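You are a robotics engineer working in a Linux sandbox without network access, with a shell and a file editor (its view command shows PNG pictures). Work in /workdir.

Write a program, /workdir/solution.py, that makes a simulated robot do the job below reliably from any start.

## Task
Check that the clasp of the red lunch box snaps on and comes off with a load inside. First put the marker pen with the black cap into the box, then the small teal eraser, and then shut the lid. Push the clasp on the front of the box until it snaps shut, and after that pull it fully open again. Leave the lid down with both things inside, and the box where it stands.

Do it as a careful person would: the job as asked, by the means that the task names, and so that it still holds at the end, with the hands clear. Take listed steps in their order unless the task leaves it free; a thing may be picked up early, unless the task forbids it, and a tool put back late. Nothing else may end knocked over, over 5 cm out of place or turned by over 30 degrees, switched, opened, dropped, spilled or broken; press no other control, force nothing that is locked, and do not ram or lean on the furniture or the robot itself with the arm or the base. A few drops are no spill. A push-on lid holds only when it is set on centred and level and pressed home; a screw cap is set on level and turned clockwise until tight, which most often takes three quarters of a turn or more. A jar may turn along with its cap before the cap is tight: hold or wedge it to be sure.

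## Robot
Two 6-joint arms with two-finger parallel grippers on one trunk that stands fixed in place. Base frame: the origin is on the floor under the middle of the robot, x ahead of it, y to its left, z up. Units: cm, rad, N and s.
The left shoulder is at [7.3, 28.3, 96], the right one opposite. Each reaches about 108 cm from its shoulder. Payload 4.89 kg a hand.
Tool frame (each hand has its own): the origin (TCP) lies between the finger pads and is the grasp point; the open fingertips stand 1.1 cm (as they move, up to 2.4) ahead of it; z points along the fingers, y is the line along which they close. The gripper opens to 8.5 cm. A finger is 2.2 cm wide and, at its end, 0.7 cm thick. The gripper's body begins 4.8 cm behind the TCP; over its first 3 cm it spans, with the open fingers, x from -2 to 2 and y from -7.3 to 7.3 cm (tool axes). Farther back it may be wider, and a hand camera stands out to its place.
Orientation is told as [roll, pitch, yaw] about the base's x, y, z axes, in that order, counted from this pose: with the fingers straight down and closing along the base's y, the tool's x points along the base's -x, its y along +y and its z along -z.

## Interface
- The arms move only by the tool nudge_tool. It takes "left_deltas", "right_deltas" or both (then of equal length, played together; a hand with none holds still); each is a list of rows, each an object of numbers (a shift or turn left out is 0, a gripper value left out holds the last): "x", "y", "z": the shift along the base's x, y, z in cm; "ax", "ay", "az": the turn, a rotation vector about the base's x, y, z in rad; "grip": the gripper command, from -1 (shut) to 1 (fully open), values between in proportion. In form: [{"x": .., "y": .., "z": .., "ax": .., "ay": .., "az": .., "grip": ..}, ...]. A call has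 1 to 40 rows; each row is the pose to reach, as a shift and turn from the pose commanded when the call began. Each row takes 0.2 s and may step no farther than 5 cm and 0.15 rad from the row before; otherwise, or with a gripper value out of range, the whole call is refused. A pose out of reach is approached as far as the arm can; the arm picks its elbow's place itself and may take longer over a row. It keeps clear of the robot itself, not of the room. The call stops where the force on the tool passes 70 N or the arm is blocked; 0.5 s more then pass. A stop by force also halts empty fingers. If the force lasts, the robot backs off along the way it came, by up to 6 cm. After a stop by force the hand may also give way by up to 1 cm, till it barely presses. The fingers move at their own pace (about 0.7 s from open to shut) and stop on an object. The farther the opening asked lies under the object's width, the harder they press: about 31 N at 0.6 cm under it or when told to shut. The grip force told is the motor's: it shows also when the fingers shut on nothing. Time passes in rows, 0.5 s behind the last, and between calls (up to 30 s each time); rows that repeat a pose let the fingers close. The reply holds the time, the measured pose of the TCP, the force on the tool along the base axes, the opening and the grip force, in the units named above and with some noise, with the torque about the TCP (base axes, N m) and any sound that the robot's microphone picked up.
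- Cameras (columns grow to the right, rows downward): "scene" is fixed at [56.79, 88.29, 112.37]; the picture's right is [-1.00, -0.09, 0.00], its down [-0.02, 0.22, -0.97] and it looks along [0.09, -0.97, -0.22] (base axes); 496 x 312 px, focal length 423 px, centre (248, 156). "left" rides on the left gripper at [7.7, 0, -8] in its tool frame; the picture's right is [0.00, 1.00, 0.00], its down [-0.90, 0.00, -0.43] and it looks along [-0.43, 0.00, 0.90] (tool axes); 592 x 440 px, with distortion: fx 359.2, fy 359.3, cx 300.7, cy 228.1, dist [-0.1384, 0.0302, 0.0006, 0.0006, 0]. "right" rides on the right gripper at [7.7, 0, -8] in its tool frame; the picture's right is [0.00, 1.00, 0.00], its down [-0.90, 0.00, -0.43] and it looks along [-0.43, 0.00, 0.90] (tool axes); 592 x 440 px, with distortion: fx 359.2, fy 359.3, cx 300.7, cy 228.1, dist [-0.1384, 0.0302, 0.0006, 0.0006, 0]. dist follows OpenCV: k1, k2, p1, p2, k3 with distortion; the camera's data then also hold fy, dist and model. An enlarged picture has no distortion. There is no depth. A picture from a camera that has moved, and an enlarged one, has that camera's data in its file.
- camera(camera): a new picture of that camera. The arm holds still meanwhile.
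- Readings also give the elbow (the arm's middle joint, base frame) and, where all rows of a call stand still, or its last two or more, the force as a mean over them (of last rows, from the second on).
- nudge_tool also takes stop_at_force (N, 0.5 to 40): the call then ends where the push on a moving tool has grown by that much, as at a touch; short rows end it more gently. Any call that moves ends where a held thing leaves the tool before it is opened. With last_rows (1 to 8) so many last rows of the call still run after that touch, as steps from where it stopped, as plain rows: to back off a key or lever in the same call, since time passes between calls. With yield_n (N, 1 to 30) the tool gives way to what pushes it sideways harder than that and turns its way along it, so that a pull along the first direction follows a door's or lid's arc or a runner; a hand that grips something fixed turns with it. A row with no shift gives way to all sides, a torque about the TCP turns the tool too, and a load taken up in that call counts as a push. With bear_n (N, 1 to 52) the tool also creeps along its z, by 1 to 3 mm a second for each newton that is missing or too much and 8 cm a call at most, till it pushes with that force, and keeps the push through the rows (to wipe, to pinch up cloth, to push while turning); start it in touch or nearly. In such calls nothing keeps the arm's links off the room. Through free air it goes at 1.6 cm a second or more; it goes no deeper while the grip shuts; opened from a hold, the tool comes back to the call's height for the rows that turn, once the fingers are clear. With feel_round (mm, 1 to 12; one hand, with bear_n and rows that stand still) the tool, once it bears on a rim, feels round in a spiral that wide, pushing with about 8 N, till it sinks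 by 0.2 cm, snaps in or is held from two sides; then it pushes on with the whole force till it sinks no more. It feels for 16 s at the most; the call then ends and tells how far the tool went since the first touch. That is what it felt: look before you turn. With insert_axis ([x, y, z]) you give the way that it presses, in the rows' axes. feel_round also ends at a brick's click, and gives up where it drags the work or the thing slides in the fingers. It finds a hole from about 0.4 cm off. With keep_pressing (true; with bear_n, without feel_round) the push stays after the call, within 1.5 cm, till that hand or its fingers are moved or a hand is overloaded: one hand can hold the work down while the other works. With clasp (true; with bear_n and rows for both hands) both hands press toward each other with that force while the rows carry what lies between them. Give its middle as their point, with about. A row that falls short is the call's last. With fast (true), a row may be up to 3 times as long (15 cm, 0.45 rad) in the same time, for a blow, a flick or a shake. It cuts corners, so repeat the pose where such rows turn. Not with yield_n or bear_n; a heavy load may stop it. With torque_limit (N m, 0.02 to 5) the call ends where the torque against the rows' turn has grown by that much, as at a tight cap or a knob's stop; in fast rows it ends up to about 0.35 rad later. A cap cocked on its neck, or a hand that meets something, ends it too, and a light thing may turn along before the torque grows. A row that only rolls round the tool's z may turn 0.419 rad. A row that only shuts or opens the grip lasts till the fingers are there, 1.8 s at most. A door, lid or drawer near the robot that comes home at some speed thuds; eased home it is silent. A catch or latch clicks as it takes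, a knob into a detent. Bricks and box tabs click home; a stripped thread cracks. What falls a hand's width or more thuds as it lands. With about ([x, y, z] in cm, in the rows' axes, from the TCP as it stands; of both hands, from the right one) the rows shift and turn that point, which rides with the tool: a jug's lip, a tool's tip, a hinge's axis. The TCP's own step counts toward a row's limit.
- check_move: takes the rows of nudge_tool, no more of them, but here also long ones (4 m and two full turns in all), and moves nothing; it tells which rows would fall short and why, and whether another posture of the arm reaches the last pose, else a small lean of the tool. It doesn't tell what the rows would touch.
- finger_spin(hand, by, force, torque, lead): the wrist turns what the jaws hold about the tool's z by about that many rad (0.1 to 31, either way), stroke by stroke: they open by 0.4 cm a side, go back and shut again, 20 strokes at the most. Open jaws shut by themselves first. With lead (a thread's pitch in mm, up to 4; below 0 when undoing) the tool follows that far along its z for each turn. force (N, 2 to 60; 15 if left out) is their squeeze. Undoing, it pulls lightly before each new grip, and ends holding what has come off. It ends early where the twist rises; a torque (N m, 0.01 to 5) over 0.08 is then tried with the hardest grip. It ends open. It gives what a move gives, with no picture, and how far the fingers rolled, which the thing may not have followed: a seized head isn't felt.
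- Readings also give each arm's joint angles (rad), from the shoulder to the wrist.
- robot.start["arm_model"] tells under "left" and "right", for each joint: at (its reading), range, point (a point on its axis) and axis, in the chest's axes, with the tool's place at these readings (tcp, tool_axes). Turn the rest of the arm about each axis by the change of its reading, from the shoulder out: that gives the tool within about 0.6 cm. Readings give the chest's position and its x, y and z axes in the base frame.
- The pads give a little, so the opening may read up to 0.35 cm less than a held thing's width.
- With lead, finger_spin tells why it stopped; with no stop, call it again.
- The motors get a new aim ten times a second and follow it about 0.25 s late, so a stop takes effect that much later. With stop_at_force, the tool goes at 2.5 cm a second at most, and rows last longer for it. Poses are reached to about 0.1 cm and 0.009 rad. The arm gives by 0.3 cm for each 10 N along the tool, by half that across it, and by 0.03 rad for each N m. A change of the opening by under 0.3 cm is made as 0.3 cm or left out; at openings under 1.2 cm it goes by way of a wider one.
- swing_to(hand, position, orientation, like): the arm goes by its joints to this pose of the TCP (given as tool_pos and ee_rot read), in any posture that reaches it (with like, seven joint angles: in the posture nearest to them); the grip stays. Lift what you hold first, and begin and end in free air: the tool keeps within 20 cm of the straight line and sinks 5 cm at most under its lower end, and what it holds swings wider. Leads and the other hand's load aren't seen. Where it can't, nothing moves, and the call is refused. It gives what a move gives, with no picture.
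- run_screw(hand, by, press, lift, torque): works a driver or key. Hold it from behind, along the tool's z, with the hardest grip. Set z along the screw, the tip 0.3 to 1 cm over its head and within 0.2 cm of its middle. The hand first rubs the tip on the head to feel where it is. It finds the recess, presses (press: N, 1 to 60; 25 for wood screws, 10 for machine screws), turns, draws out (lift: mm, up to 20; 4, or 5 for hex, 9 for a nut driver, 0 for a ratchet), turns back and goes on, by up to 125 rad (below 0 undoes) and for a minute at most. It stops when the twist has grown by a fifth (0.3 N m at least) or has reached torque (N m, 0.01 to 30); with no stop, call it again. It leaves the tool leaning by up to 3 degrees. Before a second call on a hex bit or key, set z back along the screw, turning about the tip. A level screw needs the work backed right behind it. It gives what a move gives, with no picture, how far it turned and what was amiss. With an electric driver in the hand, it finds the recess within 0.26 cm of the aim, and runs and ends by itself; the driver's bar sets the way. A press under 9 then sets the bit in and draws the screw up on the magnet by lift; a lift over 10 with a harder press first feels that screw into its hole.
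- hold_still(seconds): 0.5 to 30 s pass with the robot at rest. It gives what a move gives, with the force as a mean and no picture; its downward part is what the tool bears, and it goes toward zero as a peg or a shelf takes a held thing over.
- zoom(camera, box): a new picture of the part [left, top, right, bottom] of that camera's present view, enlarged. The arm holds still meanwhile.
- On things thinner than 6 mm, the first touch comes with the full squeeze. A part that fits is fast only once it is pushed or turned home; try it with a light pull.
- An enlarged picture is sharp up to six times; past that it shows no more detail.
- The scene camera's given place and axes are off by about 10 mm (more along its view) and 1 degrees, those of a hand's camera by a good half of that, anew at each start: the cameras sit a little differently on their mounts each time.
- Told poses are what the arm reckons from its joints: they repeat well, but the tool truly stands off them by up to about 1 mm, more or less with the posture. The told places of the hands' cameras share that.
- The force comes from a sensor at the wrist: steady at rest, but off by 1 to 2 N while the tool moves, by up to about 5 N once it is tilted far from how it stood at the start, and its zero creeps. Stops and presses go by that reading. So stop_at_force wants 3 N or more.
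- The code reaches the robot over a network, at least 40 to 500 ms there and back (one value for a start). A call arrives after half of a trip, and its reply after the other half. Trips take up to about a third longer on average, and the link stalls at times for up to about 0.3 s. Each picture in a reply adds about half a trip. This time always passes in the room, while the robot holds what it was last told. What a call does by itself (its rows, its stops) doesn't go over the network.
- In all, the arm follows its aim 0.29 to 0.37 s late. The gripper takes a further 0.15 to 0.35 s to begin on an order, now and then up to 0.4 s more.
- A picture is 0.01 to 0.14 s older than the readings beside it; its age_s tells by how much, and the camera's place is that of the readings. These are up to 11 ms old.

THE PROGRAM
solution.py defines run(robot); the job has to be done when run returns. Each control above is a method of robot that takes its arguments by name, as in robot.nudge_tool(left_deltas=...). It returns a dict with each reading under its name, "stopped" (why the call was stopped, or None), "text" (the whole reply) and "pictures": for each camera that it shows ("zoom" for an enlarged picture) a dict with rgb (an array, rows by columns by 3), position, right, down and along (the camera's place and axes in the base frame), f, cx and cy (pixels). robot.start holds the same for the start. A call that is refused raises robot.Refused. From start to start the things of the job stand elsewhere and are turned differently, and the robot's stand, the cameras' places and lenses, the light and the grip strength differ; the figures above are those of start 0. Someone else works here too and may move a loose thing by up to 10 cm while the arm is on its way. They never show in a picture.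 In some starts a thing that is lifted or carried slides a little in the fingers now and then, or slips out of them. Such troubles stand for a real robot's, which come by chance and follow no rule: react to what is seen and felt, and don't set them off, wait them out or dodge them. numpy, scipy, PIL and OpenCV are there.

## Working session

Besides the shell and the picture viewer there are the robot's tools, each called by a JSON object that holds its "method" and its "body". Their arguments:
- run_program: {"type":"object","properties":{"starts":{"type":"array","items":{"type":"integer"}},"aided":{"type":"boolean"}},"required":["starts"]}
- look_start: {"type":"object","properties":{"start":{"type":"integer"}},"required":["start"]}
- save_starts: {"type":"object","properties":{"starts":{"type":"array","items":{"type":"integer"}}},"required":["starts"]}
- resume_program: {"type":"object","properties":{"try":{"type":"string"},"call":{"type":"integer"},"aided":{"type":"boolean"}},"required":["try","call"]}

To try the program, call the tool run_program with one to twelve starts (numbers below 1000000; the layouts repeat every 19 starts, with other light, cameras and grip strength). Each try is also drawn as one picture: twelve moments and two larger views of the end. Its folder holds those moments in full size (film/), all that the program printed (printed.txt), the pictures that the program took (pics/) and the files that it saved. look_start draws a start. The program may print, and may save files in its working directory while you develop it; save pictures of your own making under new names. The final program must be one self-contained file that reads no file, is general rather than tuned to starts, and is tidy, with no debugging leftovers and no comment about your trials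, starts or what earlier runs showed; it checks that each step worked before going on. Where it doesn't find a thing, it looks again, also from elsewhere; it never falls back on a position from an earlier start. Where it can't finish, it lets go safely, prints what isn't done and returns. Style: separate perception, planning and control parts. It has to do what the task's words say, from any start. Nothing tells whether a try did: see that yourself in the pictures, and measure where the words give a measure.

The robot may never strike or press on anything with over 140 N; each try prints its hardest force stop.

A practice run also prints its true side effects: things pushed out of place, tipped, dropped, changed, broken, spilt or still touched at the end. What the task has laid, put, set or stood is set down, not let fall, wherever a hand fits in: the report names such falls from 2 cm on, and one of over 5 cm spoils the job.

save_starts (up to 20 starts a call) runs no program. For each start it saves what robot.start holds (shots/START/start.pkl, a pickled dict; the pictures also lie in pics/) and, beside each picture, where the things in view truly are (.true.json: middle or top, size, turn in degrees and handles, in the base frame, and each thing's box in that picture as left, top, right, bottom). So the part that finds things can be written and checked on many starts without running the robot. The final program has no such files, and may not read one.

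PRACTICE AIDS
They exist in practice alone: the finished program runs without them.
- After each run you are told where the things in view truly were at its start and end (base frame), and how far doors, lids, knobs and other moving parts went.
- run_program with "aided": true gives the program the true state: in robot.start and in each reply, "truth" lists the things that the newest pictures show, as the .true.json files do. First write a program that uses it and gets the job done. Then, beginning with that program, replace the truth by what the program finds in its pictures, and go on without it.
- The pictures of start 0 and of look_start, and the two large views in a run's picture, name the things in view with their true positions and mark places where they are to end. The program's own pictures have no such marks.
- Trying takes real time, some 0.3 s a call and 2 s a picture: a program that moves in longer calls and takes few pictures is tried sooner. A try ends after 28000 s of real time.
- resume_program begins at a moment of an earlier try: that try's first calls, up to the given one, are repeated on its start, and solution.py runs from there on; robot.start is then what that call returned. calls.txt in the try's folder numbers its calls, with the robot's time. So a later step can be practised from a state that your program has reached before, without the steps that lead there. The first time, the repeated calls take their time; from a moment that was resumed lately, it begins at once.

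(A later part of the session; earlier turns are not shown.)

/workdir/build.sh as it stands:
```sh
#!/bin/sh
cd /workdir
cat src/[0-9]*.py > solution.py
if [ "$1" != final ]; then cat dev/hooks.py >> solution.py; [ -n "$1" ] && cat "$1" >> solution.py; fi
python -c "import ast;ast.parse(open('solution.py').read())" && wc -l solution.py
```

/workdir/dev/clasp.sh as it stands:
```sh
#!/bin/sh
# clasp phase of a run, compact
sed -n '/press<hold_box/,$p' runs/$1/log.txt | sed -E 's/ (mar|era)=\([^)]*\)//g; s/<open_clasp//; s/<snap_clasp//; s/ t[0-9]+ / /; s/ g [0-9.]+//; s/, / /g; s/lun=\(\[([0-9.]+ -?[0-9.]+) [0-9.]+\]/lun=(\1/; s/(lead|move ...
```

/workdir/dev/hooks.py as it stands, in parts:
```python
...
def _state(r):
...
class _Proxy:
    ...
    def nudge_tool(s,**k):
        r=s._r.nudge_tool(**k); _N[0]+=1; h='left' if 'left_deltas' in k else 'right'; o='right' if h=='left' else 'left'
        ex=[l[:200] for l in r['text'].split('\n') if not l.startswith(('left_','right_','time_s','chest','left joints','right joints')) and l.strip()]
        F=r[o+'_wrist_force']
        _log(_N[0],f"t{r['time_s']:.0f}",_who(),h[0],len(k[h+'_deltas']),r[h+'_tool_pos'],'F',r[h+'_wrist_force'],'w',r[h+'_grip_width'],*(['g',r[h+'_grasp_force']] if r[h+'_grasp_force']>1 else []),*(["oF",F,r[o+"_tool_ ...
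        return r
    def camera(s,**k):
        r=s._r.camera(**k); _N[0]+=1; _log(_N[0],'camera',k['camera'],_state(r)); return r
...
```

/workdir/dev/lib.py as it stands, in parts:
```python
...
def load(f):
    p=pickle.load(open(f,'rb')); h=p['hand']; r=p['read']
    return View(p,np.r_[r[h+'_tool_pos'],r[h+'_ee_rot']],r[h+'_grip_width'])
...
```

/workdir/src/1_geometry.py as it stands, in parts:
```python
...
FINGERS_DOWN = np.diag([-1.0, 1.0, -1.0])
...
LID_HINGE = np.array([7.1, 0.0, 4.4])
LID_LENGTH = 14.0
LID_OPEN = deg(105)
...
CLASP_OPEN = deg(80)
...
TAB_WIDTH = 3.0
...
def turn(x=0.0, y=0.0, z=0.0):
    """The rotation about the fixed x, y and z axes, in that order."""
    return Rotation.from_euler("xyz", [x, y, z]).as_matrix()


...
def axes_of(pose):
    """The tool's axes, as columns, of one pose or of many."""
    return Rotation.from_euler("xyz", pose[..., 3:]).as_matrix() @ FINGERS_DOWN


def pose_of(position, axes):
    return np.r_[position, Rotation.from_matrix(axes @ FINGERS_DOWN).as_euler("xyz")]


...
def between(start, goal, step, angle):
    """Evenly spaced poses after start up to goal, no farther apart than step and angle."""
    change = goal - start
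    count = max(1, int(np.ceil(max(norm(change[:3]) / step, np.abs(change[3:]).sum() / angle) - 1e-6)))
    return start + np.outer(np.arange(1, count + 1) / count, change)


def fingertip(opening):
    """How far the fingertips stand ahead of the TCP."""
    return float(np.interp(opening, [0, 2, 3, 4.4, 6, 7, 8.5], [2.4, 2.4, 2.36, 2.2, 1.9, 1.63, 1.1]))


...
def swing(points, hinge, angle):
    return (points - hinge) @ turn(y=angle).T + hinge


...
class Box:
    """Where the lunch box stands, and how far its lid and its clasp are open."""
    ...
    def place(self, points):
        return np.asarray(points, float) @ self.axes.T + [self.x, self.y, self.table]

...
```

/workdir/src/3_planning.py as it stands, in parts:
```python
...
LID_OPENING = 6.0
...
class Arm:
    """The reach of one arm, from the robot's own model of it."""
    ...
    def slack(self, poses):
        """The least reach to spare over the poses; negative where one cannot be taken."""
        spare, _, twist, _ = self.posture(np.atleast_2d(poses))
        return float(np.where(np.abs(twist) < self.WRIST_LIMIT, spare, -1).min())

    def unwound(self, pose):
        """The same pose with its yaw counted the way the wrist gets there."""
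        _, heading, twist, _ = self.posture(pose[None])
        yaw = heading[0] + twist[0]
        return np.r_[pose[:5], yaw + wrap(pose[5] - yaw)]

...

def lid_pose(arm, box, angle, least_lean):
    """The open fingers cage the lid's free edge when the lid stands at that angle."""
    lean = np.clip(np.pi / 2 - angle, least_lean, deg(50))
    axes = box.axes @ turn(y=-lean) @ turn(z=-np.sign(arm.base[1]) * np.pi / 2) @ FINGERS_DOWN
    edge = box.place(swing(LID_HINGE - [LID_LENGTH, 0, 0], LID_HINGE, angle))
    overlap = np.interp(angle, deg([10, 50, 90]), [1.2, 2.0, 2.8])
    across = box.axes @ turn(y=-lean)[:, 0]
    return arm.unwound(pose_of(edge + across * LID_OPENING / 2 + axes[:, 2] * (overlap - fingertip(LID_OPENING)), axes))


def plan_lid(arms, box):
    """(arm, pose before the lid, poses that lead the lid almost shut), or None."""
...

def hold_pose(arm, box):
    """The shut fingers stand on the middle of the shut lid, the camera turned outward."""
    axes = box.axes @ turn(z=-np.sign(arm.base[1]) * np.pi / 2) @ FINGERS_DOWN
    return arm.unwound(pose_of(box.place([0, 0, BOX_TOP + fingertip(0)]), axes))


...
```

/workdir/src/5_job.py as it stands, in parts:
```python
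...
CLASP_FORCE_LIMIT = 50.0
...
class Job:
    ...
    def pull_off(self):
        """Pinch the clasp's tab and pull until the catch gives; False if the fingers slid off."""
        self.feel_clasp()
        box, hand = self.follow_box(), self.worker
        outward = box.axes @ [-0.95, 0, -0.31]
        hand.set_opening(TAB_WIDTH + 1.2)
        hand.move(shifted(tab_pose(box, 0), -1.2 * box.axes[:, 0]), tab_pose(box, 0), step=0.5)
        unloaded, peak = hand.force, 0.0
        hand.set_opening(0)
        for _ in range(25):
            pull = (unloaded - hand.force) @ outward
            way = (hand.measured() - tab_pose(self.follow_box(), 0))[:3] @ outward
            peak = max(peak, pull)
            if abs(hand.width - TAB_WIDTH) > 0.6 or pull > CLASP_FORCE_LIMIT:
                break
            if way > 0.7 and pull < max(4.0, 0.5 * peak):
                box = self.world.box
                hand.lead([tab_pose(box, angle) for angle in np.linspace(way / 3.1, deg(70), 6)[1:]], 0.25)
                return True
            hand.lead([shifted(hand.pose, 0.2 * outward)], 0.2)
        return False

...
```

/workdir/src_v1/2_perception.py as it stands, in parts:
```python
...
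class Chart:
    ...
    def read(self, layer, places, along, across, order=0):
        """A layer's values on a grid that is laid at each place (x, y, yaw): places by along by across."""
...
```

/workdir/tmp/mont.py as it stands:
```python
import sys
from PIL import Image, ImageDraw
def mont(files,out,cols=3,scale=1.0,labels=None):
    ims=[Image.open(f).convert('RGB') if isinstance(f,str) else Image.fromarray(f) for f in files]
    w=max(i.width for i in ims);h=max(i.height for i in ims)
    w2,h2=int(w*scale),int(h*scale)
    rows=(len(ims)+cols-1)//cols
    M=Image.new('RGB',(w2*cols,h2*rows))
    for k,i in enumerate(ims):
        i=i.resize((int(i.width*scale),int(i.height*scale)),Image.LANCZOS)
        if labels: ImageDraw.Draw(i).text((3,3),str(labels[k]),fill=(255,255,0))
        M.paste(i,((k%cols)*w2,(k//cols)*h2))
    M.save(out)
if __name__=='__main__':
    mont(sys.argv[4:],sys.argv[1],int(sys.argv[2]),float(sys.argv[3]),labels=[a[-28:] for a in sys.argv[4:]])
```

```bash
cd /workdir && dev/clasp.sh 012_start5 | tail -n +14 | head -30; echo; dev/clasp.sh 012_start7 | tail -n +5 | head -45
```

```text
78 press<feel_clasp r 3 [57.84 22.14 81.63] F [-1.5 -0.2 -1.0] w 0.0 oF [-9.4 1.8 47.8] [68.1 23.12] 
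79 press<feel_clasp r 3 [57.98 22.13 81.63] F [-1.6 0.0 -1.1] w 0.0 oF [-9.1 1.7 47.8] [68.1 23.12] 
80 press<feel_clasp r 3 [58.08 22.21 81.72] F [-5.5 -1.2 0.5] w 0.0 oF [-8.6 1.8 47.6] [68.1 23.12] 
81 feel_clasp<pull_off r 4 [56.4 21.99 81.68] F [-1.1 -0.5 -1.5] w 0.0 oF [-8.6 1.5 47.7] [68.11 23.12] 
82 pull_off r 1 [56.41 22.05 81.66] F [-1.2 -0.2 -1.0] w 4.24 oF [-8.7 1.6 47.9] [68.11 23.12] 
83 pull_off r 9 [57.94 22.15 83.13] F [-1.3 -0.6 -1.0] w 4.24 oF [-8.8 1.8 47.5] [68.12 23.12] 
84 pull_off r 1 [57.97 22.1 83.09] F [-1.7 -2.7 -1.1] w 3.0 oF [-8.4 1.5 47.7] [68.15 23.11] 
85 pull_off r 3 [57.96 22.1 83.09] F [0.8 -1.7 -1.1] w 3.0 oF [-8.2 1.5 47.3] [68.15 23.11]  clasp=0.1
86 pull_off r 3 [57.94 22.1 83.08] F [7.6 0.2 -0.8] w 3.0 oF [-8.8 1.4 47.9] [68.15 23.11]  clasp=0.4
87 pull_off r 3 [57.88 22.08 83.07] F [12.8 1.2 -0.6] w 3.0 oF [-8.9 1.2 48.1] [68.15 23.1]  clasp=1.2
88 pull_off r 3 [57.44 22.05 82.86] F [5.9 -0.5 -1.1] w 3.0 oF [-8.9 1.4 48.0] [68.15 23.1]  clasp=9.5
89 pull_off r 3 [57.34 22.03 82.76] F [6.6 -1.6 -0.7] w 3.0 oF [-9.0 1.3 48.0] [68.15 23.1]  clasp=11.9
90 pull_off r 3 [57.15 22.02 82.67] F [6.9 -0.2 -0.8] w 3.0 oF [-8.9 1.4 48.0] [68.16 23.1]  clasp=15.4
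91 pull_off r 3 [57.03 21.99 82.56] F [9.7 1.3 -1.1] w 3.0 oF [-8.9 1.2 48.0] [68.16 23.1]  clasp=18.1
92 pull_off r 3 [56.84 21.98 82.42] F [10.5 0.7 -2.5] w 3.0 oF [-9.2 1.0 48.1] [68.16 23.1]  clasp=22.4
93 pull_off r 3 [56.71 21.98 82.28] F [11.3 2.7 -3.8] w 3.0 oF [-9.6 1.1 48.3] [68.16 23.1]  clasp=25.6
94 pull_off r 3 [56.61 21.95 82.17] F [14.3 1.8 -4.6] w 3.0 oF [-9.7 1.0 48.5] [68.15 23.1]  clasp=28.2
95 pull_off r 3 [56.5 21.92 82.05] F [15.8 4.3 -5.3] w 3.0 oF [-9.6 0.7 48.5] [68.15 23.09]  clasp=30.7
96 pull_off r 3 [56.39 21.92 81.96] F [19.5 4.3 -6.9] w 2.96 oF [-10.3 0.7 48.9] [68.15 23.09]  clasp=33.1
97 pull_off r 3 [56.27 21.88 81.83] F [21.3 6.1 -7.9] w 2.96 oF [-11.0 0.2 49.1] [68.13 23.08]  lun=(68.2 23.0 -84.0 0) clasp=35.7
98 pull_off r 3 [56.21 21.84 81.8] F [23.5 4.7 -8.3] w 2.96 oF [-11.8 0.1 49.5] [68.11 23.06]  clasp=36.9
99 pull_off r 3 [56.08 21.8 81.69] F [25.5 6.5 -9.0] w 2.92 oF [-13.1 -0.7 49.7] [68.06 23.04]  lun=(68.1 23.0 -84.0 0) clasp=38.8
100 pull_off r 3 [55.86 21.86 81.69] F [-1.8 0.1 -0.8] w 0.0  lun=(68.2 23.0 -84.0 0) clasp=49.4 stops so far: 1 the hardest at 70 N stopped in row 3 (left hand): the for
101 clear_hands l 18 [44.04 41.92 116.14] F [0.1 -0.2 -0.5] w 8.52  lun=(68.2 23.0 -84.0 0) stops so far: 1 the hardest at 70 N
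102 clear_hands r 23 [44.02 -42.1 113.93] F [0.0 0.0 -0.4] w 8.52  stops so far: 1 the hardest at 70 N

70 press<hold_box l 3 [80.19 16.96 85.81] F [-10.6 2.5 43.8] w 0.0 
71 press<hold_box l 3 [80.19 16.95 85.81] F [-12.0 3.1 47.6] w 0.0  clasp=71.0
72 move r 5 [66.59 18.46 79.78] F [0.3 1.1 -0.1] w 0.0 oF [-11.7 2.8 47.9] [80.19 16.95] 
73 lead r 18 [69.56 18.11 82.25] F [-0.9 1.2 -0.5] w 0.0 oF [-11.1 2.6 47.5] [80.21 16.95]  clasp=6.9
74 lead r 3 [69.65 18.12 82.24] F [-5.5 1.8 0.0] w 0.0 oF [-10.7 2.8 47.4] [80.21 16.95]  clasp=6.0
75 lead r 3 [69.72 18.14 82.29] F [-9.6 0.5 0.0] w 0.0 oF [-10.5 2.7 47.4] [80.22 16.95]  lun=(80.3 16.9 -96.0 0) clasp=5.2
76 lead r 3 [69.87 18.14 82.22] F [-10.6 1.4 0.2] w 0.0 oF [-7.5 2.5 46.6] [80.3 16.95]  lun=(80.4 16.9 -96.0 0) clasp=4.9
77 lead r 3 [69.92 18.14 82.24] F [-12.4 2.0 0.3] w 0.0 oF [-6.4 2.5 46.6] [80.33 16.95]  clasp=4.5
78 lead r 3 [70.31 18.1 82.25] F [-8.6 3.3 0.1] w 0.0 oF [-3.7 1.6 45.8] [80.45 16.96]  lun=(80.5 16.9 -96.0 0) clasp=-0.0 heard: click
79 move r 6 [68.64 18.28 82.31] F [0.5 1.1 0.2] w 0.0 oF [-3.8 1.5 46.2] [80.46 16.95] 
80 feel_clasp<pull_off r 6 [69.86 18.14 81.74] F [0.2 1.8 0.0] w 0.0 oF [-3.5 1.7 46.0] [80.47 16.95] 
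81 press<feel_clasp r 3 [70.06 18.11 81.7] F [0.0 1.2 0.2] w 0.0 oF [-3.4 1.5 46.1] [80.47 16.95] 
82 press<feel_clasp r 3 [70.22 18.13 81.73] F [0.2 0.9 -0.1] w 0.0 oF [-3.4 1.4 46.0] [80.47 16.95] 
83 press<feel_clasp r 3 [70.44 18.11 81.69] F [-0.9 1.9 0.1] w 0.0 oF [-3.2 1.3 45.8] [80.48 16.95] 
84 press<feel_clasp r 3 [70.46 18.11 81.7] F [-5.2 0.6 0.6] w 0.0 oF [-2.7 1.3 45.6] [80.48 16.94]  lun=(80.5 16.9 -97.0 0)
85 feel_clasp<pull_off r 4 [68.85 18.25 81.67] F [0.7 1.2 0.2] w 0.0 oF [-2.8 1.2 45.8] [80.49 16.94] 
86 pull_off r 1 [68.84 18.23 81.64] F [0.7 1.3 0.1] w 4.16 oF [-2.9 1.2 45.9] [80.49 16.94] 
87 pull_off r 9 [70.35 18.05 83.13] F [-0.1 1.2 0.1] w 4.16 oF [-2.6 1.3 45.7] [80.5 16.94] 
88 pull_off r 1 [70.39 18.08 83.11] F [0.6 -0.1 0.6] w 2.99 oF [-2.6 1.1 45.6] [80.5 16.94] 
89 pull_off r 3 [70.38 18.08 83.11] F [4.3 1.3 0.3] w 2.99 oF [-3.1 1.0 46.3] [80.5 16.94]  clasp=0.2
90 pull_off r 3 [70.35 18.08 83.1] F [7.7 0.5 1.8] w 2.99 oF [-3.2 1.0 46.5] [80.49 16.94]  clasp=0.3
91 pull_off r 3 [70.33 18.08 83.11] F [13.1 0.7 1.0] w 2.99 oF [-3.9 1.0 46.6] [80.49 16.93]  lun=(80.5 16.9 -96.0 0) clasp=0.6
92 pull_off r 3 [69.85 18.13 82.87] F [7.0 0.7 -0.1] w 2.99 oF [-3.5 1.1 46.4] [80.48 16.93]  clasp=9.7
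93 pull_off r 3 [69.69 18.15 82.78] F [7.9 0.1 0.2] w 2.99 oF [-3.8 1.0 46.4] [80.48 16.93]  clasp=12.8
94 pull_off r 3 [69.47 18.16 82.62] F [8.6 1.7 0.1] w 2.99 oF [-3.9 1.1 46.4] [80.47 16.93]  clasp=17.1
95 pull_off r 3 [69.38 18.17 82.55] F [9.9 0.1 0.3] w 2.99 oF [-4.3 0.9 46.6] [80.47 16.93]  clasp=18.9
96 pull_off r 3 [69.2 18.17 82.41] F [12.4 1.4 0.6] w 2.99 oF [-4.9 1.2 47.0] [80.46 16.93]  clasp=22.6
97 pull_off r 3 [68.97 18.21 82.21] F [11.8 1.7 -0.6] w 2.99 oF [-5.0 1.1 46.8] [80.45 16.93]  clasp=27.9
98 pull_off r 3 [68.9 18.18 82.12] F [15.1 2.4 -2.1] w 2.99 oF [-5.4 1.1 47.5] [80.45 16.92]  clasp=29.8
99 pull_off r 3 [68.82 18.17 82.02] F [17.4 3.0 -2.7] w 2.99 oF [-6.0 0.8 47.5] [80.43 16.92]  clasp=32.1
100 pull_off r 3 [68.68 18.18 81.88] F [18.5 4.3 -2.7] w 2.97 oF [-6.4 0.3 47.5] [80.42 16.92]  clasp=34.9
101 pull_off r 3 [68.59 18.16 81.81] F [21.3 3.2 -3.7] w 2.97 oF [-7.1 0.5 47.9] [80.4 16.91]  lun=(80.4 16.9 -96.0 0) clasp=36.6
102 pull_off r 3 [68.5 18.19 81.7] F [23.4 3.0 -4.5] w 2.97 oF [-7.9 0.7 48.5] [80.38 16.89]  clasp=38.9
103 pull_off r 3 [68.37 18.13 81.64] F [25.6 2.5 -5.8] w 2.97 oF [-9.8 0.5 48.5] [80.34 16.86]  lun=(80.3 16.8 -96.0 0) clasp=40.2
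104 pull_off r 3 [68.25 18.13 81.56] F [27.5 1.9 -6.8] w 2.97 oF [-11.4 0.6 49.1] [80.29 16.85]  clasp=42.1
105 pull_off r 3 [68.15 18.08 81.46] F [29.4 2.7 -6.0] w 2.93 oF [-12.7 0.4 49.5] [80.21 16.86]  lun=(80.2 16.8 -96.0 0) clasp=43.9
106 pull_off r 3 [68.06 18.09 81.41] F [30.0 1.9 -6.3] w 2.93 oF [-14.1 0.1 49.5] [80.18 16.85]  clasp=44.8
107 pull_off r 3 [66.89 18.45 81.96] F [0.2 0.9 0.5] w 0.0  lun=(80.2 16.8 -95.0 0) clasp=51.8 stopped in row 3 (right hand): the held thing left the tool; the commanded 
108 clear_hands l 18 [44.1 41.89 116.42] F [-0.3 -0.6 0.6] w 8.51  lun=(80.2 16.8 -95.0 0)
109 clear_hands r 23 [43.94 -41.97 114.06] F [-0.5 -0.1 0.0] w 8.47 
```

```bash
cd /workdir && cat > dev/lg.sh <<'EOF'
#!/bin/sh
# lg.sh run first last [width]: compact log between call numbers
awk -v a=$2 -v b=$3 '{if($1+0>0)n=$1+0; if(n>=a&&n<=b)print}' runs/$1/log.txt | sed -E 's/ t[0-9]+ / /; s/ g [0-9.]+//; s/, / /g; s/stopped in row ([0-9]+) \([a-z]+ hand\): (.{22}).*/STOP\1 \2/; s/array//g; s/np.float64//; s/  +/ /g' | cut -c1-${4:-210}
EOF
chmod +x dev/lg.sh; dev/lg.sh 012_start7 50 66; echo; dev/lg.sh 012_start3 19 98 190
```

```text
50 move<travel<lay_down l 3 [75.8 17.33 90.07] F [-0.2 0.0 0.1] w 4.36 
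51 camera left 
 * find_item ('v051l' 'eraser' ('err' ([ 0.09 -0.5 -0.4 ]) 0.4) 1.92) 0.0s
52 move<views_of<inspect_box l 15 [74.0 17.45 104.18] F [0.0 0.0 0.3] w 8.51 
53 camera left 
 * measure_box ('v053l' ('err' ([-0.08 -0.09 -0.21 0. ]))) 0.1s
 * find_item ('v053l' 'marker pen' ('err' ([ 0.32 -0.1 -0.4 ]) -0.5) 1.86) 0.3s
 * find_item ('v053l' 'eraser' ('err' ([ 0.27 -0.14 -0.4 ]) 1.6) 1.9) 0.0s
54 move<travel<shut_lid l 17 [89.49 15.9 99.22] F [0.2 -0.2 0.1] w 6.01 
55 move<shut_lid l 5 [90.46 15.8 93.78] F [0.3 0.0 0.8] w 6.01 
56 lead<shut_lid l 32 [72.52 17.65 85.3] F [0.2 0.4 -0.7] w 6.01 mar=([85.3 15.8 77.2] -97.0 162) lun=([80.2 16.9 78.1] -96.0 0) era=([78.8 17.4 77.0] -94.0 0) lid=-0.0 clasp=70.8 heard: click
57 lead<shut_lid l 9 [70.59 17.89 85.63] F [0.8 0.1 -0.7] w 6.01 
58 move<shut_lid l 4 [67.55 18.2 93.61] F [0.4 0.2 -1.0] w 6.01 
59 move<travel<rest l 17 [49.36 36.56 109.35] F [0.5 -0.8 0.3] w 6.01 
60 move<travel<rest l 6 [44.04 41.92 113.94] F [0.1 -0.3 0.1] w 6.01 
61 move<views_of<inspect_box r 19 [70.11 14.23 104.18] F [-0.3 0.0 -0.6] w 8.51 
62 camera right 
 * measure_box ('v062r' ('err' ([-0.01 0.08 -0.03 0. ]))) 0.2s
63 move<travel<hold_box r 8 [63.15 18.87 83.72] F [0.2 1.0 0.2] w 0.0 
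64 move<travel<hold_box l 16 [80.25 17.0 88.71] F [0.5 0.2 0.3] w 0.0 
65 feel<hold_box<snap_clasp l 20 [80.2 16.97 85.86] F [-0.3 -0.3 1.0] w 0.0 lun=([80.2 16.9 78.2] -96.0 0) STOP14 the force on the tool 
66 lead<press<hold_box l 5 [80.19 16.96 85.83] F [-3.2 0.6 13.7] w 0.0 clasp=70.9

19 move<travel<rest l 12 [44.0 41.97 114.05] F [0.7 0.0 0.0] w 8.52 
20 move<travel<pick_up r 17 [84.28 -18.26 88.41] F [-0.6 -0.2 0.5] w 4.44 
21 camera right 
 * find_item ('v021r' 'marker pen' ('err' ([ 0.29 -0.59 -0.11]) -1.0) 1.92) 0.1s
22 move<pick_up<put_in r 3 [84.42 -19.04 85.5] F [-0.2 0.3 0.0] w 4.44 
23 feel<pick_up<put_in r 30 [85.24 -20.3 78.36] F [-0.3 -0.7 1.7] w 4.44 STOP27 the force on the tool 
24 move<pick_up<put_in r 4 [85.24 -20.28 78.74] F [-0.5 0.2 -0.2] w 4.44 
25 set_opening<pick_up<put_in r 1 [85.21 -20.26 78.75] F [-0.8 -0.3 0.2] w 1.68 mar=([85.2 -20.0 76.9] 124.0 0)
26 move<pick_up<put_in r 4 [85.19 -20.28 81.74] F [-0.7 -0.3 -1.0] w 1.68 mar=([85.1 -20.0 79.9] 123.0 1)
27 move<lay_down<put_in r 16 [78.16 -6.84 86.8] F [-0.6 0.1 0.3] w 0.0 mar=([79.6 -8.9 76.9] -163.0 0) STOP13 the held thing left th
28 set_opening<let_go<lay_down r 1 [78.15 -6.82 86.81] F [-0.5 -0.1 0.2] w 2.88 
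29 move<let_go<lay_down r 7 [78.14 -6.83 92.78] F [-0.3 0.5 -0.3] w 2.88 
30 move<travel<lay_down r 3 [76.08 -7.98 97.54] F [0.1 0.9 -0.3] w 4.39 
31 camera right 
 * find_item ('v031r' 'marker pen' ('err' ([ 0.37 -0.09 -0.01]) -0.7) 1.97) 0.1s
 * plan_transfer (('right' ([ -0. -12. 16.]) ([ -0. -12. 86.]) ([ 2. -0. 1.15]) (2.1)),) 0.5s
32 move<travel<pick_up r 4 [77.65 -9.66 88.55] F [-0.4 0.2 0.4] w 4.39 
33 camera right 
 * find_item ('v033r' 'marker pen' ('err' ([ 0.6 -0.04 -0.01]) -0.2) 1.96) 0.0s
34 move<pick_up<put_in r 3 [78.44 -9.51 85.6] F [-0.6 1.0 0.5] w 4.39 
35 feel<pick_up<put_in r 30 [79.66 -9.1 80.05] F [-0.9 0.7 1.4] w 4.39 mar=([76.0 -14.3 76.8] -147.0 179) STOP15 the force on the tool 
36 move<pick_up<put_in r 6 [78.63 -9.4 84.95] F [-0.1 0.1 -0.7] w 4.39 mar=([76.0 -14.3 76.9] -147.0 179)
37 move<views_of<sweep r 6 [79.48 -8.92 97.69] F [-0.6 0.5 0.1] w 8.52 
38 camera right 
 * find_item ('v038r' 'marker pen' ('err' ([ 0.03 0.05 -0.01]) -0.5) 1.98) 0.2s
 * plan_transfer (('right' ([ 0. 12. -147.]) ([ 0. 12. -94.]) ([ 2. -0. 1.15]) (2.0)),) 0.5s
39 move<travel<pick_up r 17 [75.57 -13.63 91.16] F [0.0 0.6 0.4] w 4.39 
40 move<travel<pick_up r 8 [73.98 -15.56 88.48] F [-0.4 0.8 0.5] w 4.39 
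41 camera right 
 * find_item ('v041r' 'marker pen' ('err' ([-0.28 -0.05 -0.01]) -0.0) 1.99) 0.1s
42 move<pick_up<put_in r 2 [74.15 -15.38 85.61] F [-0.4 0.0 0.5] w 4.39 
43 feel<pick_up<put_in r 30 [75.52 -14.54 78.37] F [0.2 0.2 1.4] w 4.39 STOP27 the force on the tool 
44 move<pick_up<put_in r 4 [75.35 -14.55 78.78] F [-0.6 0.1 -0.4] w 4.39 
45 set_opening<pick_up<put_in r 1 [75.35 -14.55 78.78] F [-0.6 0.7 0.1] w 1.68 
46 move<pick_up<put_in r 4 [75.36 -14.56 81.77] F [-0.6 1.0 -0.4] w 1.68 mar=([76.0 -14.3 79.8] -147.0 179)
47 move<lay_down<put_in r 17 [82.04 7.21 84.96] F [-0.7 0.2 -0.1] w 1.68 mar=([82.2 7.9 83.0] -94.0 179)
48 camera right 
 * measure_box ('v048r' ('err' ([ 0.03 -0.01 0.06 0. ]))) 0.1s
49 move<lay_down<put_in r 2 [82.16 7.19 84.98] F [-0.6 0.5 0.3] w 1.68 mar=([82.3 7.8 83.0] -94.0 179)
50 feel<lay_down<put_in r 24 [82.14 7.19 79.2] F [-0.2 0.6 1.9] w 1.68 mar=([82.3 7.8 77.3] -94.0 179) STOP20 the force on the tool 
51 set_opening<let_go<lay_down r 1 [82.13 7.2 79.2] F [0.0 1.0 1.2] w 2.95 
52 move<let_go<lay_down r 7 [82.13 7.19 85.19] F [-0.1 -0.3 -0.2] w 2.95 
53 move<travel<lay_down r 7 [81.96 4.88 89.92] F [-0.9 1.1 0.0] w 4.44 
54 camera right 
 * find_item ('v054r' 'marker pen' ('err' ([-0.08 -0.1 -0.42]) 0.3) 1.97) 0.2s
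 * plan_transfer (('right' ([ 0. 0. -76.]) ([ 0. 0. -94.]) ([-2.3 0. 0.85]) (0.7)),) 0.1s
55 move<travel<pick_up r 13 [65.98 -30.62 88.52] F [0.0 0.5 -0.2] w 4.44 
56 camera right 
 * find_item ('v056r' 'eraser' ('err' ([ 0.09 -0.28 -0.02]) 1.3) 1.97) 0.0s
57 move<pick_up<put_in r 2 [65.79 -30.58 85.6] F [-0.8 0.3 0.4] w 4.44 
58 feel<pick_up<put_in r 30 [65.76 -30.57 78.2] F [-0.9 0.2 1.3] w 4.44 STOP28 the force on the tool 
59 move<pick_up<put_in r 4 [65.8 -30.65 78.57] F [-0.3 -0.3 0.2] w 4.44 
60 set_opening<pick_up<put_in r 1 [65.81 -30.64 78.57] F [-0.1 -0.1 0.2] w 2.21 era=([65.7 -30.3 76.6] -76.0 0)
61 move<pick_up<put_in r 4 [65.77 -30.66 81.6] F [-0.8 -0.2 0.0] w 2.21 era=([65.7 -30.3 79.6] -76.0 0)
62 move<lay_down<put_in r 25 [69.55 -18.62 83.45] F [-1.3 -0.8 0.1] w 0.0 era=([68.2 -22.4 76.6] -80.0 0) STOP7 the held thing left th
63 set_opening<let_go<lay_down r 1 [69.54 -18.59 83.45] F [-0.7 -0.5 -0.3] w 3.4 
64 move<let_go<lay_down r 7 [69.53 -18.62 89.42] F [-0.5 -0.4 -0.5] w 3.4 
65 move<travel<lay_down r 3 [69.55 -18.62 94.46] F [-0.7 0.3 -0.4] w 4.39 
66 camera right 
 * find_item ('v066r' 'eraser' ('err' ([ 0.04 -0.32 -0. ]) 0.5) 1.97) 0.0s
 * plan_transfer (('right' ([ 0. 0. -79.]) ([ 0. 0. -94.]) ([-2.3 0. 0.85]) (0.7)),) 0.1s
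67 move<travel<pick_up r 4 [68.24 -22.74 88.63] F [-0.6 0.2 1.3] w 4.39 
68 camera right 
 * find_item ('v068r' 'eraser' ('err' ([ 0.15 -0.32 -0. ]) 0.6) 1.98) 0.0s
69 move<pick_up<put_in r 3 [68.4 -22.68 85.66] F [-0.4 -0.4 0.9] w 4.39 
70 feel<pick_up<put_in r 30 [68.38 -22.68 78.18] F [-0.8 0.0 1.4] w 4.39 STOP28 the force on the tool 
71 move<pick_up<put_in r 4 [68.37 -22.8 78.59] F [-0.2 -0.6 0.2] w 4.39 
72 set_opening<pick_up<put_in r 1 [68.37 -22.8 78.58] F [-0.3 -0.3 0.1] w 2.21 era=([68.3 -22.4 76.6] -79.0 0)
73 move<pick_up<put_in r 4 [68.34 -22.81 81.54] F [-0.4 0.3 -0.2] w 2.21 era=([68.2 -22.4 79.5] -79.0 0)
74 move<lay_down<put_in r 23 [77.79 7.87 84.82] F [-0.8 0.8 0.1] w 2.21 era=([77.8 8.3 82.8] -94.0 0)
75 camera right 
 * measure_box ('v075r' ('err' ([ 0.11 0.04 0.79 -4.19]))) 0.1s
76 move<lay_down<put_in r 2 [77.86 7.85 84.81] F [-0.7 0.2 0.5] w 2.21 era=([77.9 8.3 82.8] -93.0 0)
77 feel<lay_down<put_in r 24 [77.87 7.87 78.99] F [-1.1 0.6 0.3] w 2.21 lun=([80.1 7.7 78.1] -94.0 0) era=([77.9 8.3 77.0] -93.0 0) STOP21 the force on the tool 
78 set_opening<let_go<lay_down r 1 [77.87 7.87 78.99] F [-0.8 0.3 0.4] w 3.4 lun=([80.1 7.7 78.2] -94.0 0)
79 move<let_go<lay_down r 7 [77.89 7.85 85.0] F [-0.7 0.0 -0.3] w 3.4 
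80 move<travel<lay_down r 3 [77.85 7.87 90.0] F [0.1 0.1 0.5] w 4.39 
81 camera right 
 * find_item ('v081r' 'eraser' ('err' ([ 0.06 -0.51 -0.42]) 0.2) 1.97) 0.0s
82 move<travel<rest r 20 [43.99 -41.99 113.97] F [-0.6 -0.1 -0.3] w 4.39 
83 move<views_of<inspect_box l 15 [76.19 7.84 104.15] F [0.6 0.8 -0.3] w 8.52 
84 camera left 
 * measure_box ('v084l' ('err' ([-0.01 0.15 0.04 -0.5 ]))) 0.1s
 * find_item ('v084l' 'marker pen' ('err' ([ 0.12 0.16 -0.42]) 0.3) 1.82) 0.2s
 * find_item ('v084l' 'eraser' ('err' ([ 0.22 0.01 -0.42]) -0.3) 1.98) 0.0s
85 move<travel<shut_lid l 16 [89.88 7.12 99.86] F [0.1 0.8 -0.3] w 6.04 
86 move<travel<shut_lid l 2 [90.69 7.05 99.54] F [0.4 0.7 -0.1] w 6.04 
87 move<shut_lid l 5 [92.6 6.93 94.4] F [0.6 0.8 0.0] w 6.04 
88 lead<shut_lid l 32 [74.8 8.13 85.4] F [1.7 1.5 0.6] w 6.04 mar=([88.0 7.4 77.2] -94.0 162) lun=([83.0 7.5 78.2] -94.0 0) era=([81.7 8.0 77.0] -93.0 0) lid=-0.0 clasp=70.9 heard: click
89 lead<shut_lid l 9 [72.76 8.29 85.69] F [1.8 0.9 0.4] w 6.04 
90 move<shut_lid l 4 [69.78 8.52 93.65] F [1.5 0.7 -0.3] w 6.04 
91 move<travel<rest l 16 [50.15 34.02 109.17] F [0.2 0.0 -1.3] w 6.04 
92 move<travel<rest l 6 [43.97 41.93 114.03] F [0.4 0.0 -0.2] w 6.04 
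93 move<views_of<inspect_box r 18 [75.25 7.61 104.16] F [-0.3 0.4 0.4] w 8.52 
94 camera right 
 * measure_box ('v094r' ('err' ([ 0.07 0.01 -0.23 0. ]))) 0.1s
95 move<travel<hold_box r 8 [65.93 8.81 83.65] F [-0.1 0.2 -0.3] w 0.0 
96 move<travel<hold_box l 18 [83.01 7.5 88.81] F [0.8 0.2 -0.7] w 0.0 
97 feel<hold_box<snap_clasp l 20 [83.06 7.47 85.81] F [0.1 0.7 1.4] w 0.0 clasp=71.0 STOP15 the force on the tool 
98 lead<press<hold_box l 5 [83.05 7.47 85.8] F [-2.9 1.8 12.9] w 0.0 
```

```bash
cd /workdir && cat dev/lib.py && grep -n "^5[3-7] " runs/012_start7/calls.txt | cut -c1-150; python - <<'EOF'
exec(open('dev/lib.py').read())
import pickle
st=pickle.load(open('runs/012_start7/start.pkl','rb'))
arms=[Arm(st,s) for s in('left','right')]
box=Box(77.82,17.11,76,deg(-6.2),LID_OPEN,CLASP_OPEN)
arm,before,poses=plan_lid(arms,box)
np.set_printoptions(suppress=True,precision=2,linewidth=200)
for p in poses: print(p, 'lean',np.degrees(np.arccos(-axes_of(p)[2,2])).round(), arm.slack(p))
open('dev/x_lid.py','w').write('''
POSES=np.array(%r)
def run(robot):
    base=POSES[0].copy()
    rows=[]
    for a,b in zip(POSES,POSES[1:]): rows+=list(between(a,b,1.0,0.12))
    k=0
    for i in range(0,len(rows),2):
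        ds=[]
        for p in rows[i:i+2]:
            spin=Rotation.from_matrix(axes_of(p)@axes_of(base).T).as_rotvec()
            ds.append(dict(zip(("x","y","z","ax","ay","az"),np.r_[p[:3]-base[:3],spin].tolist())))
        r=robot.nudge_tool(left_deltas=ds); base=p
        if i<16: robot.camera(camera='scene')
        print(i,r['left_tool_pos'],r['left_wrist_force'],_state(r))
'''%(np.array(poses).round(3).tolist(),))
EOF
./build.sh dev/x_lid.py
```

```text
import glob,pickle,sys,time,json
sys.path.insert(0,'/workdir/tmp')
from mont import mont
exec(''.join(open(f).read() for f in sorted(glob.glob('/workdir/src/[0-9]*.py'))))
np.set_printoptions(suppress=True,linewidth=220,precision=2)
def load(f):
    p=pickle.load(open(f,'rb')); h=p['hand']; r=p['read']
    return View(p,np.r_[r[h+'_tool_pos'],r[h+'_ee_rot']],r[h+'_grip_width'])
def startview(S,h): return View(S['pictures'][h],np.r_[S[h+'_tool_pos'],S[h+'_ee_rot']],8.5)
def truths(s):
    return {t['name']:t for t in json.load(open(f'/workdir/shots/{s%19}/pics/000_scene.true.json'))['things']}
def truebox(T,table=76.):
    ax=T['lunch box lid']['axis']
    return Box(*T['lunch box']['centre'][:2],table,float(np.arctan2(-ax[0],ax[1])),deg(T['lunch box lid']['now']),deg(T.get('lunch box clasp',{'now':70})['now']))
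def berr(b,t): return None if b is None else np.array([b.x-t.x,b.y-t.y,np.degrees(b.yaw-t.yaw),np.degrees(b.lid-t.lid)])
53:53 116.6 s camera
54:54 121.1 s nudge_tool
55:55 122.7 s nudge_tool
56:56 129.8 s nudge_tool
57:57 132.2 s nudge_tool
[90.39 15.74 93.82  0.17  0.   -1.68] lean 10.0 5.719709010370082
[88.39 15.96 94.03  0.17  0.   -1.68] lean 10.0 7.585192246122318
[86.36 16.18 94.07  0.17  0.   -1.68] lean 10.0 9.517992254383984
[84.36 16.4  94.12  0.26  0.   -1.68] lean 15.0 13.493471559296466
[82.33 16.62 94.05  0.4   0.   -1.68] lean 23.0 18.81830416547278
[80.32 16.84 93.68  0.55 -0.   -1.68] lean 31.0 23.886285503373863
[78.36 17.05 93.01  0.69  0.   -1.68] lean 40.0 28.494056165286686
[76.51 17.25 92.05  0.84  0.   -1.68] lean 48.0 32.3916837443084
[75.06 17.41 90.63  0.87 -0.   -1.68] lean 50.0 34.28468652223362
[73.94 17.53 88.99  0.87 -0.   -1.68] lean 50.0 35.44934435357796
[73.08 17.62 87.21  0.87 -0.   -1.68] lean 50.0 36.296080812999605
[72.52 17.69 85.34  0.87 -0.   -1.68] lean 50.0 36.77875611826499
1512 solution.py
```

{"method": "resume_program", "body": {"try": "012_start7", "call": 55, "aided": true}}

```text
start 7: the program ran to its end; ended at 139 s after 23 calls; force stops 0; side effects: none; picture: runs/013_start7/film.png
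truly, at the start (base frame, cm): marker pen middle [85.3, -13.6, 76.9], turned -82.0 degrees; lunch box middle [77.9, 17.2, 78.1], turned -96.0 degrees; eraser middle [70.2, -9.6, 76.6], turned -169.0 degrees; lunch box lid middle [89.0, 16.0, 87.0], turned to 105.0 degrees (shut 0.0, open 105.0); lunch box clasp middle [69.2, 18.1, 78.8], turned to 70.1 degrees (shut 0.0, open 80.0)
truly, at the end (base frame, cm): marker pen middle [84.8, 15.8, 77.3], turned -96.0 degrees; lunch box middle [80.0, 17.0, 78.1], turned -96.0 degrees; eraser middle [78.9, 17.4, 77.0], turned -96.0 degrees; lunch box lid middle [79.8, 17.0, 82.7], turned to -0.0 degrees (shut 0.0, open 105.0); lunch box clasp middle [71.4, 18.0, 78.8], turned to 70.9 degrees (shut 0.0, open 80.0); near lid corner tab middle [106.1, 24.7, 78.9], turned to 41.9 degrees (shut 90.0, open 0.0); near lid side flap middle [106.7, 18.9, 77.4], turned to 31.9 degrees (shut 90.0, open 0.0); near back hook tab middle [108.3, 11.1, 77.6], turned to 62.0 degrees (shut 90.0, open 0.0); near end wall middle [108.5, 3.3, 77.6], turned to 38.0 degrees (shut 90.0, open 0.0); near lid corner tab middle [105.0, 39.1, 76.1], turned to 0.0 degrees (shut 90.0, open 0.0); tuck flap middle [100.2, 48.4, 76.1], turned to 0.0 degrees (shut 90.0, open 0.0); near lid corner tab middle [108.4, 39.5, 76.2], turned to 0.0 degrees (shut 90.0, open 0.0); near front hook tab middle [109.6, -2.9, 78.3], turned to 20.0 degrees (shut 90.0, open 0.0); tuck flap middle [102.1, 47.8, 76.2], turned to 0.0 degrees (shut 90.0, open 0.0); near lid corner tab middle [109.3, 39.8, 76.3], turned to 0.0 degrees (shut 90.0, open 0.0); near lid corner tab middle [108.7, 40.9, 76.4], turned to 0.0 degrees (shut 90.0, open 0.0)
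truly, parts that move: lunch box lid turns from 0 (shut) to 105 (open) degrees: 105 at the start, -0 to 105 on the way, -0 at the end; lunch box clasp turns from 0 (shut) to 80 (open) degrees: 70.1 at the start, 70.1 to 70.9 on the way, 70.9 at the end; near lid corner tab turns from 90 (shut) to 0 (open) degrees: 41.9 at the start, 41.9 to 41.9 on the way, 41.9 at the end; near lid side flap turns from 90 (shut) to 0 (open) degrees: 31.9 at the start, 31.9 to 31.9 on the way, 31.9 at the end; near front hook tab turns from 90 (shut) to 0 (open) degrees: 20 at the start, 20 to 20 on the way, 20 at the end; near end wall turns from 90 (shut) to 0 (open) degrees: 38 at the start, 38 to 38 on the way, 38 at the end; near back hook tab turns from 90 (shut) to 0 (open) degrees: 62 at the start, 62 to 62 on the way, 62 at the end; front wall turns from 90 (shut) to 0 (open) degrees: 52 at the start, 13 to 52 on the way, 13 at the end
0 [89.12, 15.97, 93.97] [0.4, 0.2, -0.2]  mar=([79.7, 16.3, 77.3], -95.0, 0) lun=([77.9, 17.2, 78.1], -96.0, 0) era=([75.8, 17.7, 77.0], -96.0, 0) lid=105.0 clasp=70.1
2 [87.73, 16.14, 94.01] [0.1, -0.1, 0.5] 
4 [86.5, 16.24, 94.42] [3.0, 0.1, 5.9]  lun=([77.9, 17.2, 78.2], -96.0, 0) lid=99.8
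6 [85.15, 16.38, 94.64] [3.3, -0.7, 8.3]  lid=94.2
8 [83.8, 16.52, 94.66] [2.4, -0.5, 9.7]  lid=88.7
10 [82.4, 16.66, 94.5] [1.1, -0.1, 7.1]  lid=83.0 clasp=70.2
12 [81.07, 16.8, 94.23] [0.4, -0.5, 6.6]  lid=77.5
14 [79.7, 16.93, 93.78] [0.1, 1.1, 5.1]  lid=71.6
16 [78.37, 17.09, 93.22] [-0.2, 0.7, 2.7]  lid=65.8
18 [77.17, 17.22, 92.54] [-0.9, 0.7, 2.6]  lid=60.1
20 [75.98, 17.34, 91.8] [-1.5, -0.3, 3.6]  lid=54.3
22 [75.0, 17.46, 90.83] [-1.5, -0.3, 2.7]  mar=([79.9, 16.3, 77.8], -95.0, 7) lun=([78.2, 17.2, 78.9], -96.0, 7) era=([76.0, 17.7, 78.0], -96.0, 7) lid=40.7
24 [73.94, 17.58, 88.97] [0.5, 0.7, -0.5]  mar=([84.8, 15.8, 77.3], -96.0, 179) lun=([80.0, 17.0, 78.2], -96.0, 0) era=([78.9, 17.4, 77.0], -96.0, 0) lid=15.3 clasp=70.9
26 [73.08, 17.64, 87.25] [0.6, 0.6, -0.2]  lun=([80.0, 17.0, 78.1], -96.0, 0) lid=-0.0
28 [72.52, 17.71, 85.38] [0.5, 0.7, -0.7]
```

```bash
cd /workdir && python - <<'EOF'
p='src/3_planning.py'; s=open(p).read()
i=s.index('def lid_pose('); j=s.index('def hold_pose')
s=s[:i]+'''def lid_pose(arm, box, angle, least_lean, overlap=None):
    """The open fingers cage the lid's free edge, which lies at the near finger when the lid has that angle.

    While the far finger pushes the lid over, it has to reach past the lid's rounded corner.
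    """
    lean = np.clip(np.pi / 2 - angle, least_lean, deg(50))
    if overlap is None:
        slant = np.clip(lean + angle - np.pi / 2, 0, deg(25))
        overlap = np.interp(angle, deg([10, 30, 48]), [1.2, 1.7, 3.4]) + LID_OPENING * np.sin(slant)
    axes = box.axes @ turn(y=-lean) @ turn(z=-np.sign(arm.base[1]) * np.pi / 2) @ FINGERS_DOWN
    edge = box.place(swing(LID_HINGE - [LID_LENGTH, 0, 0], LID_HINGE, angle))
    across = box.axes @ turn(y=-lean)[:, 0]
    return arm.unwound(pose_of(edge + across * LID_OPENING / 2 + axes[:, 2] * (overlap - fingertip(LID_OPENING)), axes))


def plan_lid(arms, box):
    """(arm, pose above the lid's edge, poses that lead the lid almost shut), or None."""
    angles = np.linspace(max(box.lid - deg(6), deg(9)), deg(9), 16)
    for least_lean, arm in itertools.product(deg([0, 10, 20, 30]), sorted(arms, key=lambda a: abs(a.base[1] - box.y))):
        poses = [lid_pose(arm, box, angle, least_lean) for angle in angles]
        above = lid_pose(arm, box, angles[0], least_lean, overlap=-2.2)
        if arm.slack(np.array([above] + poses)) > 1.5:
            return arm, above, poses
    return None


'''+s[j:]
open(p,'w').write(s)
p='src/5_job.py'; s=open(p).read()
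s=s.replace("if way > 0.7 and pull < max(4.0, 0.5 * peak):","if way > 0.5 and pull < max(12.0, 0.7 * peak):")
s=s.replace("if abs(hand.width - TAB_WIDTH) > 0.6 or pull > CLASP_FORCE_LIMIT:","if abs(hand.width - TAB_WIDTH) > 0.6 or pull > CLASP_FORCE_LIMIT or way > 2.0:")
open(p,'w').write(s)
EOF
cat > dev/mk_lid.py <<'EOF'
exec(open('dev/lib.py').read())
st=pickle.load(open(f'runs/{sys.argv[1]}/start.pkl','rb'))
arms=[Arm(st,s) for s in('left','right')]
x,y,yaw=map(float,sys.argv[2:5])
box=Box(x,y,76,deg(yaw),LID_OPEN,CLASP_OPEN)
arm,before,poses=plan_lid(arms,box)
print(arm.side,before,poses[0],arm.slack(before))
open('dev/x_lid.py','w').write('''
POSES=np.array(%r)
def run(robot):
    r=robot.start; base=np.r_[r['left_tool_pos'],r['left_ee_rot']]
    rows=[]
    for a,b in zip(np.vstack([base,POSES]),POSES): rows+=list(between(a,b,1.0,0.12))
    for i in range(0,len(rows),2):
        ds=[]
        for p in rows[i:i+2]:
            spin=Rotation.from_matrix(axes_of(p)@axes_of(base).T).as_rotvec()
            ds.append(dict(zip(("x","y","z","ax","ay","az"),np.r_[p[:3]-base[:3],spin].tolist())))
        r=robot.nudge_tool(left_deltas=ds); base=p
        print(i,r['left_tool_pos'],r['left_wrist_force'],_state(r),[l for l in r['text'].split(chr(10)) if 'heard' in l])
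'''%(np.array([before]+poses).round(3).tolist(),))
EOF
python dev/mk_lid.py 012_start7 77.82 17.11 -6.2; ./build.sh dev/x_lid.py
```

```text
left [89.29 15.86 98.79  0.17  0.   -1.68] [90.59 15.72 91.35  0.17  0.   -1.68] 5.3110668676611255
1515 solution.py
```

{"method": "resume_program", "body": {"try": "012_start7", "call": 54, "aided": true}}

```text
start 7: the program ran to its end; ended at 142 s after 20 calls; force stops 0; side effects: lunch box lid is still touched; picture: runs/014_start7/film.png
truly, at the start (base frame, cm): marker pen middle [85.3, -13.6, 76.9], turned -82.0 degrees; lunch box middle [77.9, 17.2, 78.1], turned -96.0 degrees; eraser middle [70.2, -9.6, 76.6], turned -169.0 degrees; lunch box lid middle [89.0, 16.0, 87.0], turned to 105.0 degrees (shut 0.0, open 105.0); lunch box clasp middle [69.2, 18.1, 78.8], turned to 70.1 degrees (shut 0.0, open 80.0)
truly, at the end (base frame, cm): marker pen middle [79.7, 16.3, 77.3], turned -95.0 degrees; lunch box middle [77.9, 17.2, 78.2], turned -96.0 degrees; eraser middle [75.8, 17.7, 77.0], turned -96.0 degrees; lunch box lid middle [78.1, 17.2, 83.8], turned to 9.1 degrees (shut 0.0, open 105.0); lunch box clasp middle [69.3, 18.1, 78.8], turned to 70.3 degrees (shut 0.0, open 80.0); near lid corner tab middle [106.1, 24.7, 78.9], turned to 41.9 degrees (shut 90.0, open 0.0); near lid side flap middle [106.7, 18.9, 77.4], turned to 31.9 degrees (shut 90.0, open 0.0); near back hook tab middle [108.3, 11.1, 77.6], turned to 62.0 degrees (shut 90.0, open 0.0); near end wall middle [108.5, 3.3, 77.6], turned to 38.0 degrees (shut 90.0, open 0.0); near lid corner tab middle [105.0, 39.1, 76.1], turned to 0.0 degrees (shut 90.0, open 0.0); tuck flap middle [100.2, 48.4, 76.1], turned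 to 0.0 degrees (shut 90.0, open 0.0); near lid corner tab middle [108.4, 39.5, 76.2], turned to 0.0 degrees (shut 90.0, open 0.0); near front hook tab middle [109.6, -2.9, 78.3], turned to 20.0 degrees (shut 90.0, open 0.0); tuck flap middle [102.1, 47.8, 76.2], turned to 0.0 degrees (shut 90.0, open 0.0); near lid corner tab middle [109.3, 39.8, 76.3], turned to 0.0 degrees (shut 90.0, open 0.0); near lid corner tab middle [108.7, 40.9, 76.4], turned to 0.0 degrees (shut 90.0, open 0.0)
truly, parts that move: lunch box lid turns from 0 (shut) to 105 (open) degrees: 105 at the start, 9.1 to 105 on the way, 9.1 at the end; lunch box clasp turns from 0 (shut) to 80 (open) degrees: 70.1 at the start, 70.1 to 70.3 on the way, 70.3 at the end; near lid corner tab turns from 90 (shut) to 0 (open) degrees: 41.9 at the start, 41.9 to 41.9 on the way, 41.9 at the end; near lid side flap turns from 90 (shut) to 0 (open) degrees: 31.9 at the start, 31.9 to 31.9 on the way, 31.9 at the end; near front hook tab turns from 90 (shut) to 0 (open) degrees: 20 at the start, 20 to 20 on the way, 20 at the end; near end wall turns from 90 (shut) to 0 (open) degrees: 38 at the start, 38 to 38 on the way, 38 at the end; near back hook tab turns from 90 (shut) to 0 (open) degrees: 62 at the start, 62 to 62 on the way, 62 at the end; front wall turns from 90 (shut) to 0 (open) degrees: 52 at the start, 13 to 52 on the way, 13 at the end
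0 [89.37, 15.85, 97.91] [-0.1, -0.1, 0.6]  mar=([79.7, 16.3, 77.3], -95.0, 0) lun=([77.9, 17.2, 78.1], -96.0, 0) era=([75.8, 17.7, 77.0], -96.0, 0) lid=105.0 clasp=70.1 []
2 [89.76, 15.77, 96.0] [0.2, -0.2, 0.7]  []
4 [90.05, 15.78, 94.14] [0.1, -0.3, 0.8]  []
6 [90.39, 15.65, 92.28] [0.0, -0.3, 0.5]  []
8 [89.83, 15.77, 91.65] [0.4, -0.3, 0.2]  []
10 [88.27, 15.97, 92.42] [0.5, -0.3, 0.1]  lun=([77.9, 17.2, 78.2], -96.0, 0) []
12 [86.68, 16.09, 92.92] [0.5, -0.5, 0.5]  lid=97.7 []
14 [85.22, 16.29, 93.19] [0.5, 0.0, 0.4]  lid=91.2 []
16 [83.82, 16.39, 93.22] [0.6, -0.1, 0.1]  lid=85.0 clasp=70.2 []
18 [82.59, 16.58, 93.03] [0.8, 0.0, 0.0]  lid=79.1 []
20 [81.24, 16.69, 92.73] [0.7, 0.3, -0.6]  lun=([77.9, 17.2, 78.1], -96.0, 0) lid=73.0 []
22 [79.97, 16.87, 92.23] [0.4, 0.4, -0.8]  lun=([77.9, 17.2, 78.2], -96.0, 0) lid=53.2 []
24 [78.74, 17.01, 91.79] [0.4, 0.4, -0.6]  lid=47.5 []
26 [77.21, 17.19, 91.35] [0.2, 0.7, -0.7]  lid=41.3 []
28 [75.82, 17.32, 90.67] [0.3, 0.2, -1.1]  lid=35.4 []
30 [74.66, 17.4, 89.76] [0.2, 0.0, -0.6]  lid=29.5 []
32 [73.81, 17.45, 88.57] [0.4, 0.6, -1.0]  lid=23.4 clasp=70.3 []
34 [73.15, 17.57, 87.33] [0.7, 0.4, -0.8]  lid=17.6 []
36 [72.72, 17.63, 85.98] [0.0, 0.7, -0.5]  lid=11.9 []
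38 [72.48, 17.71, 85.36] [0.1, 0.3, -0.9]  lid=9.1 []
```

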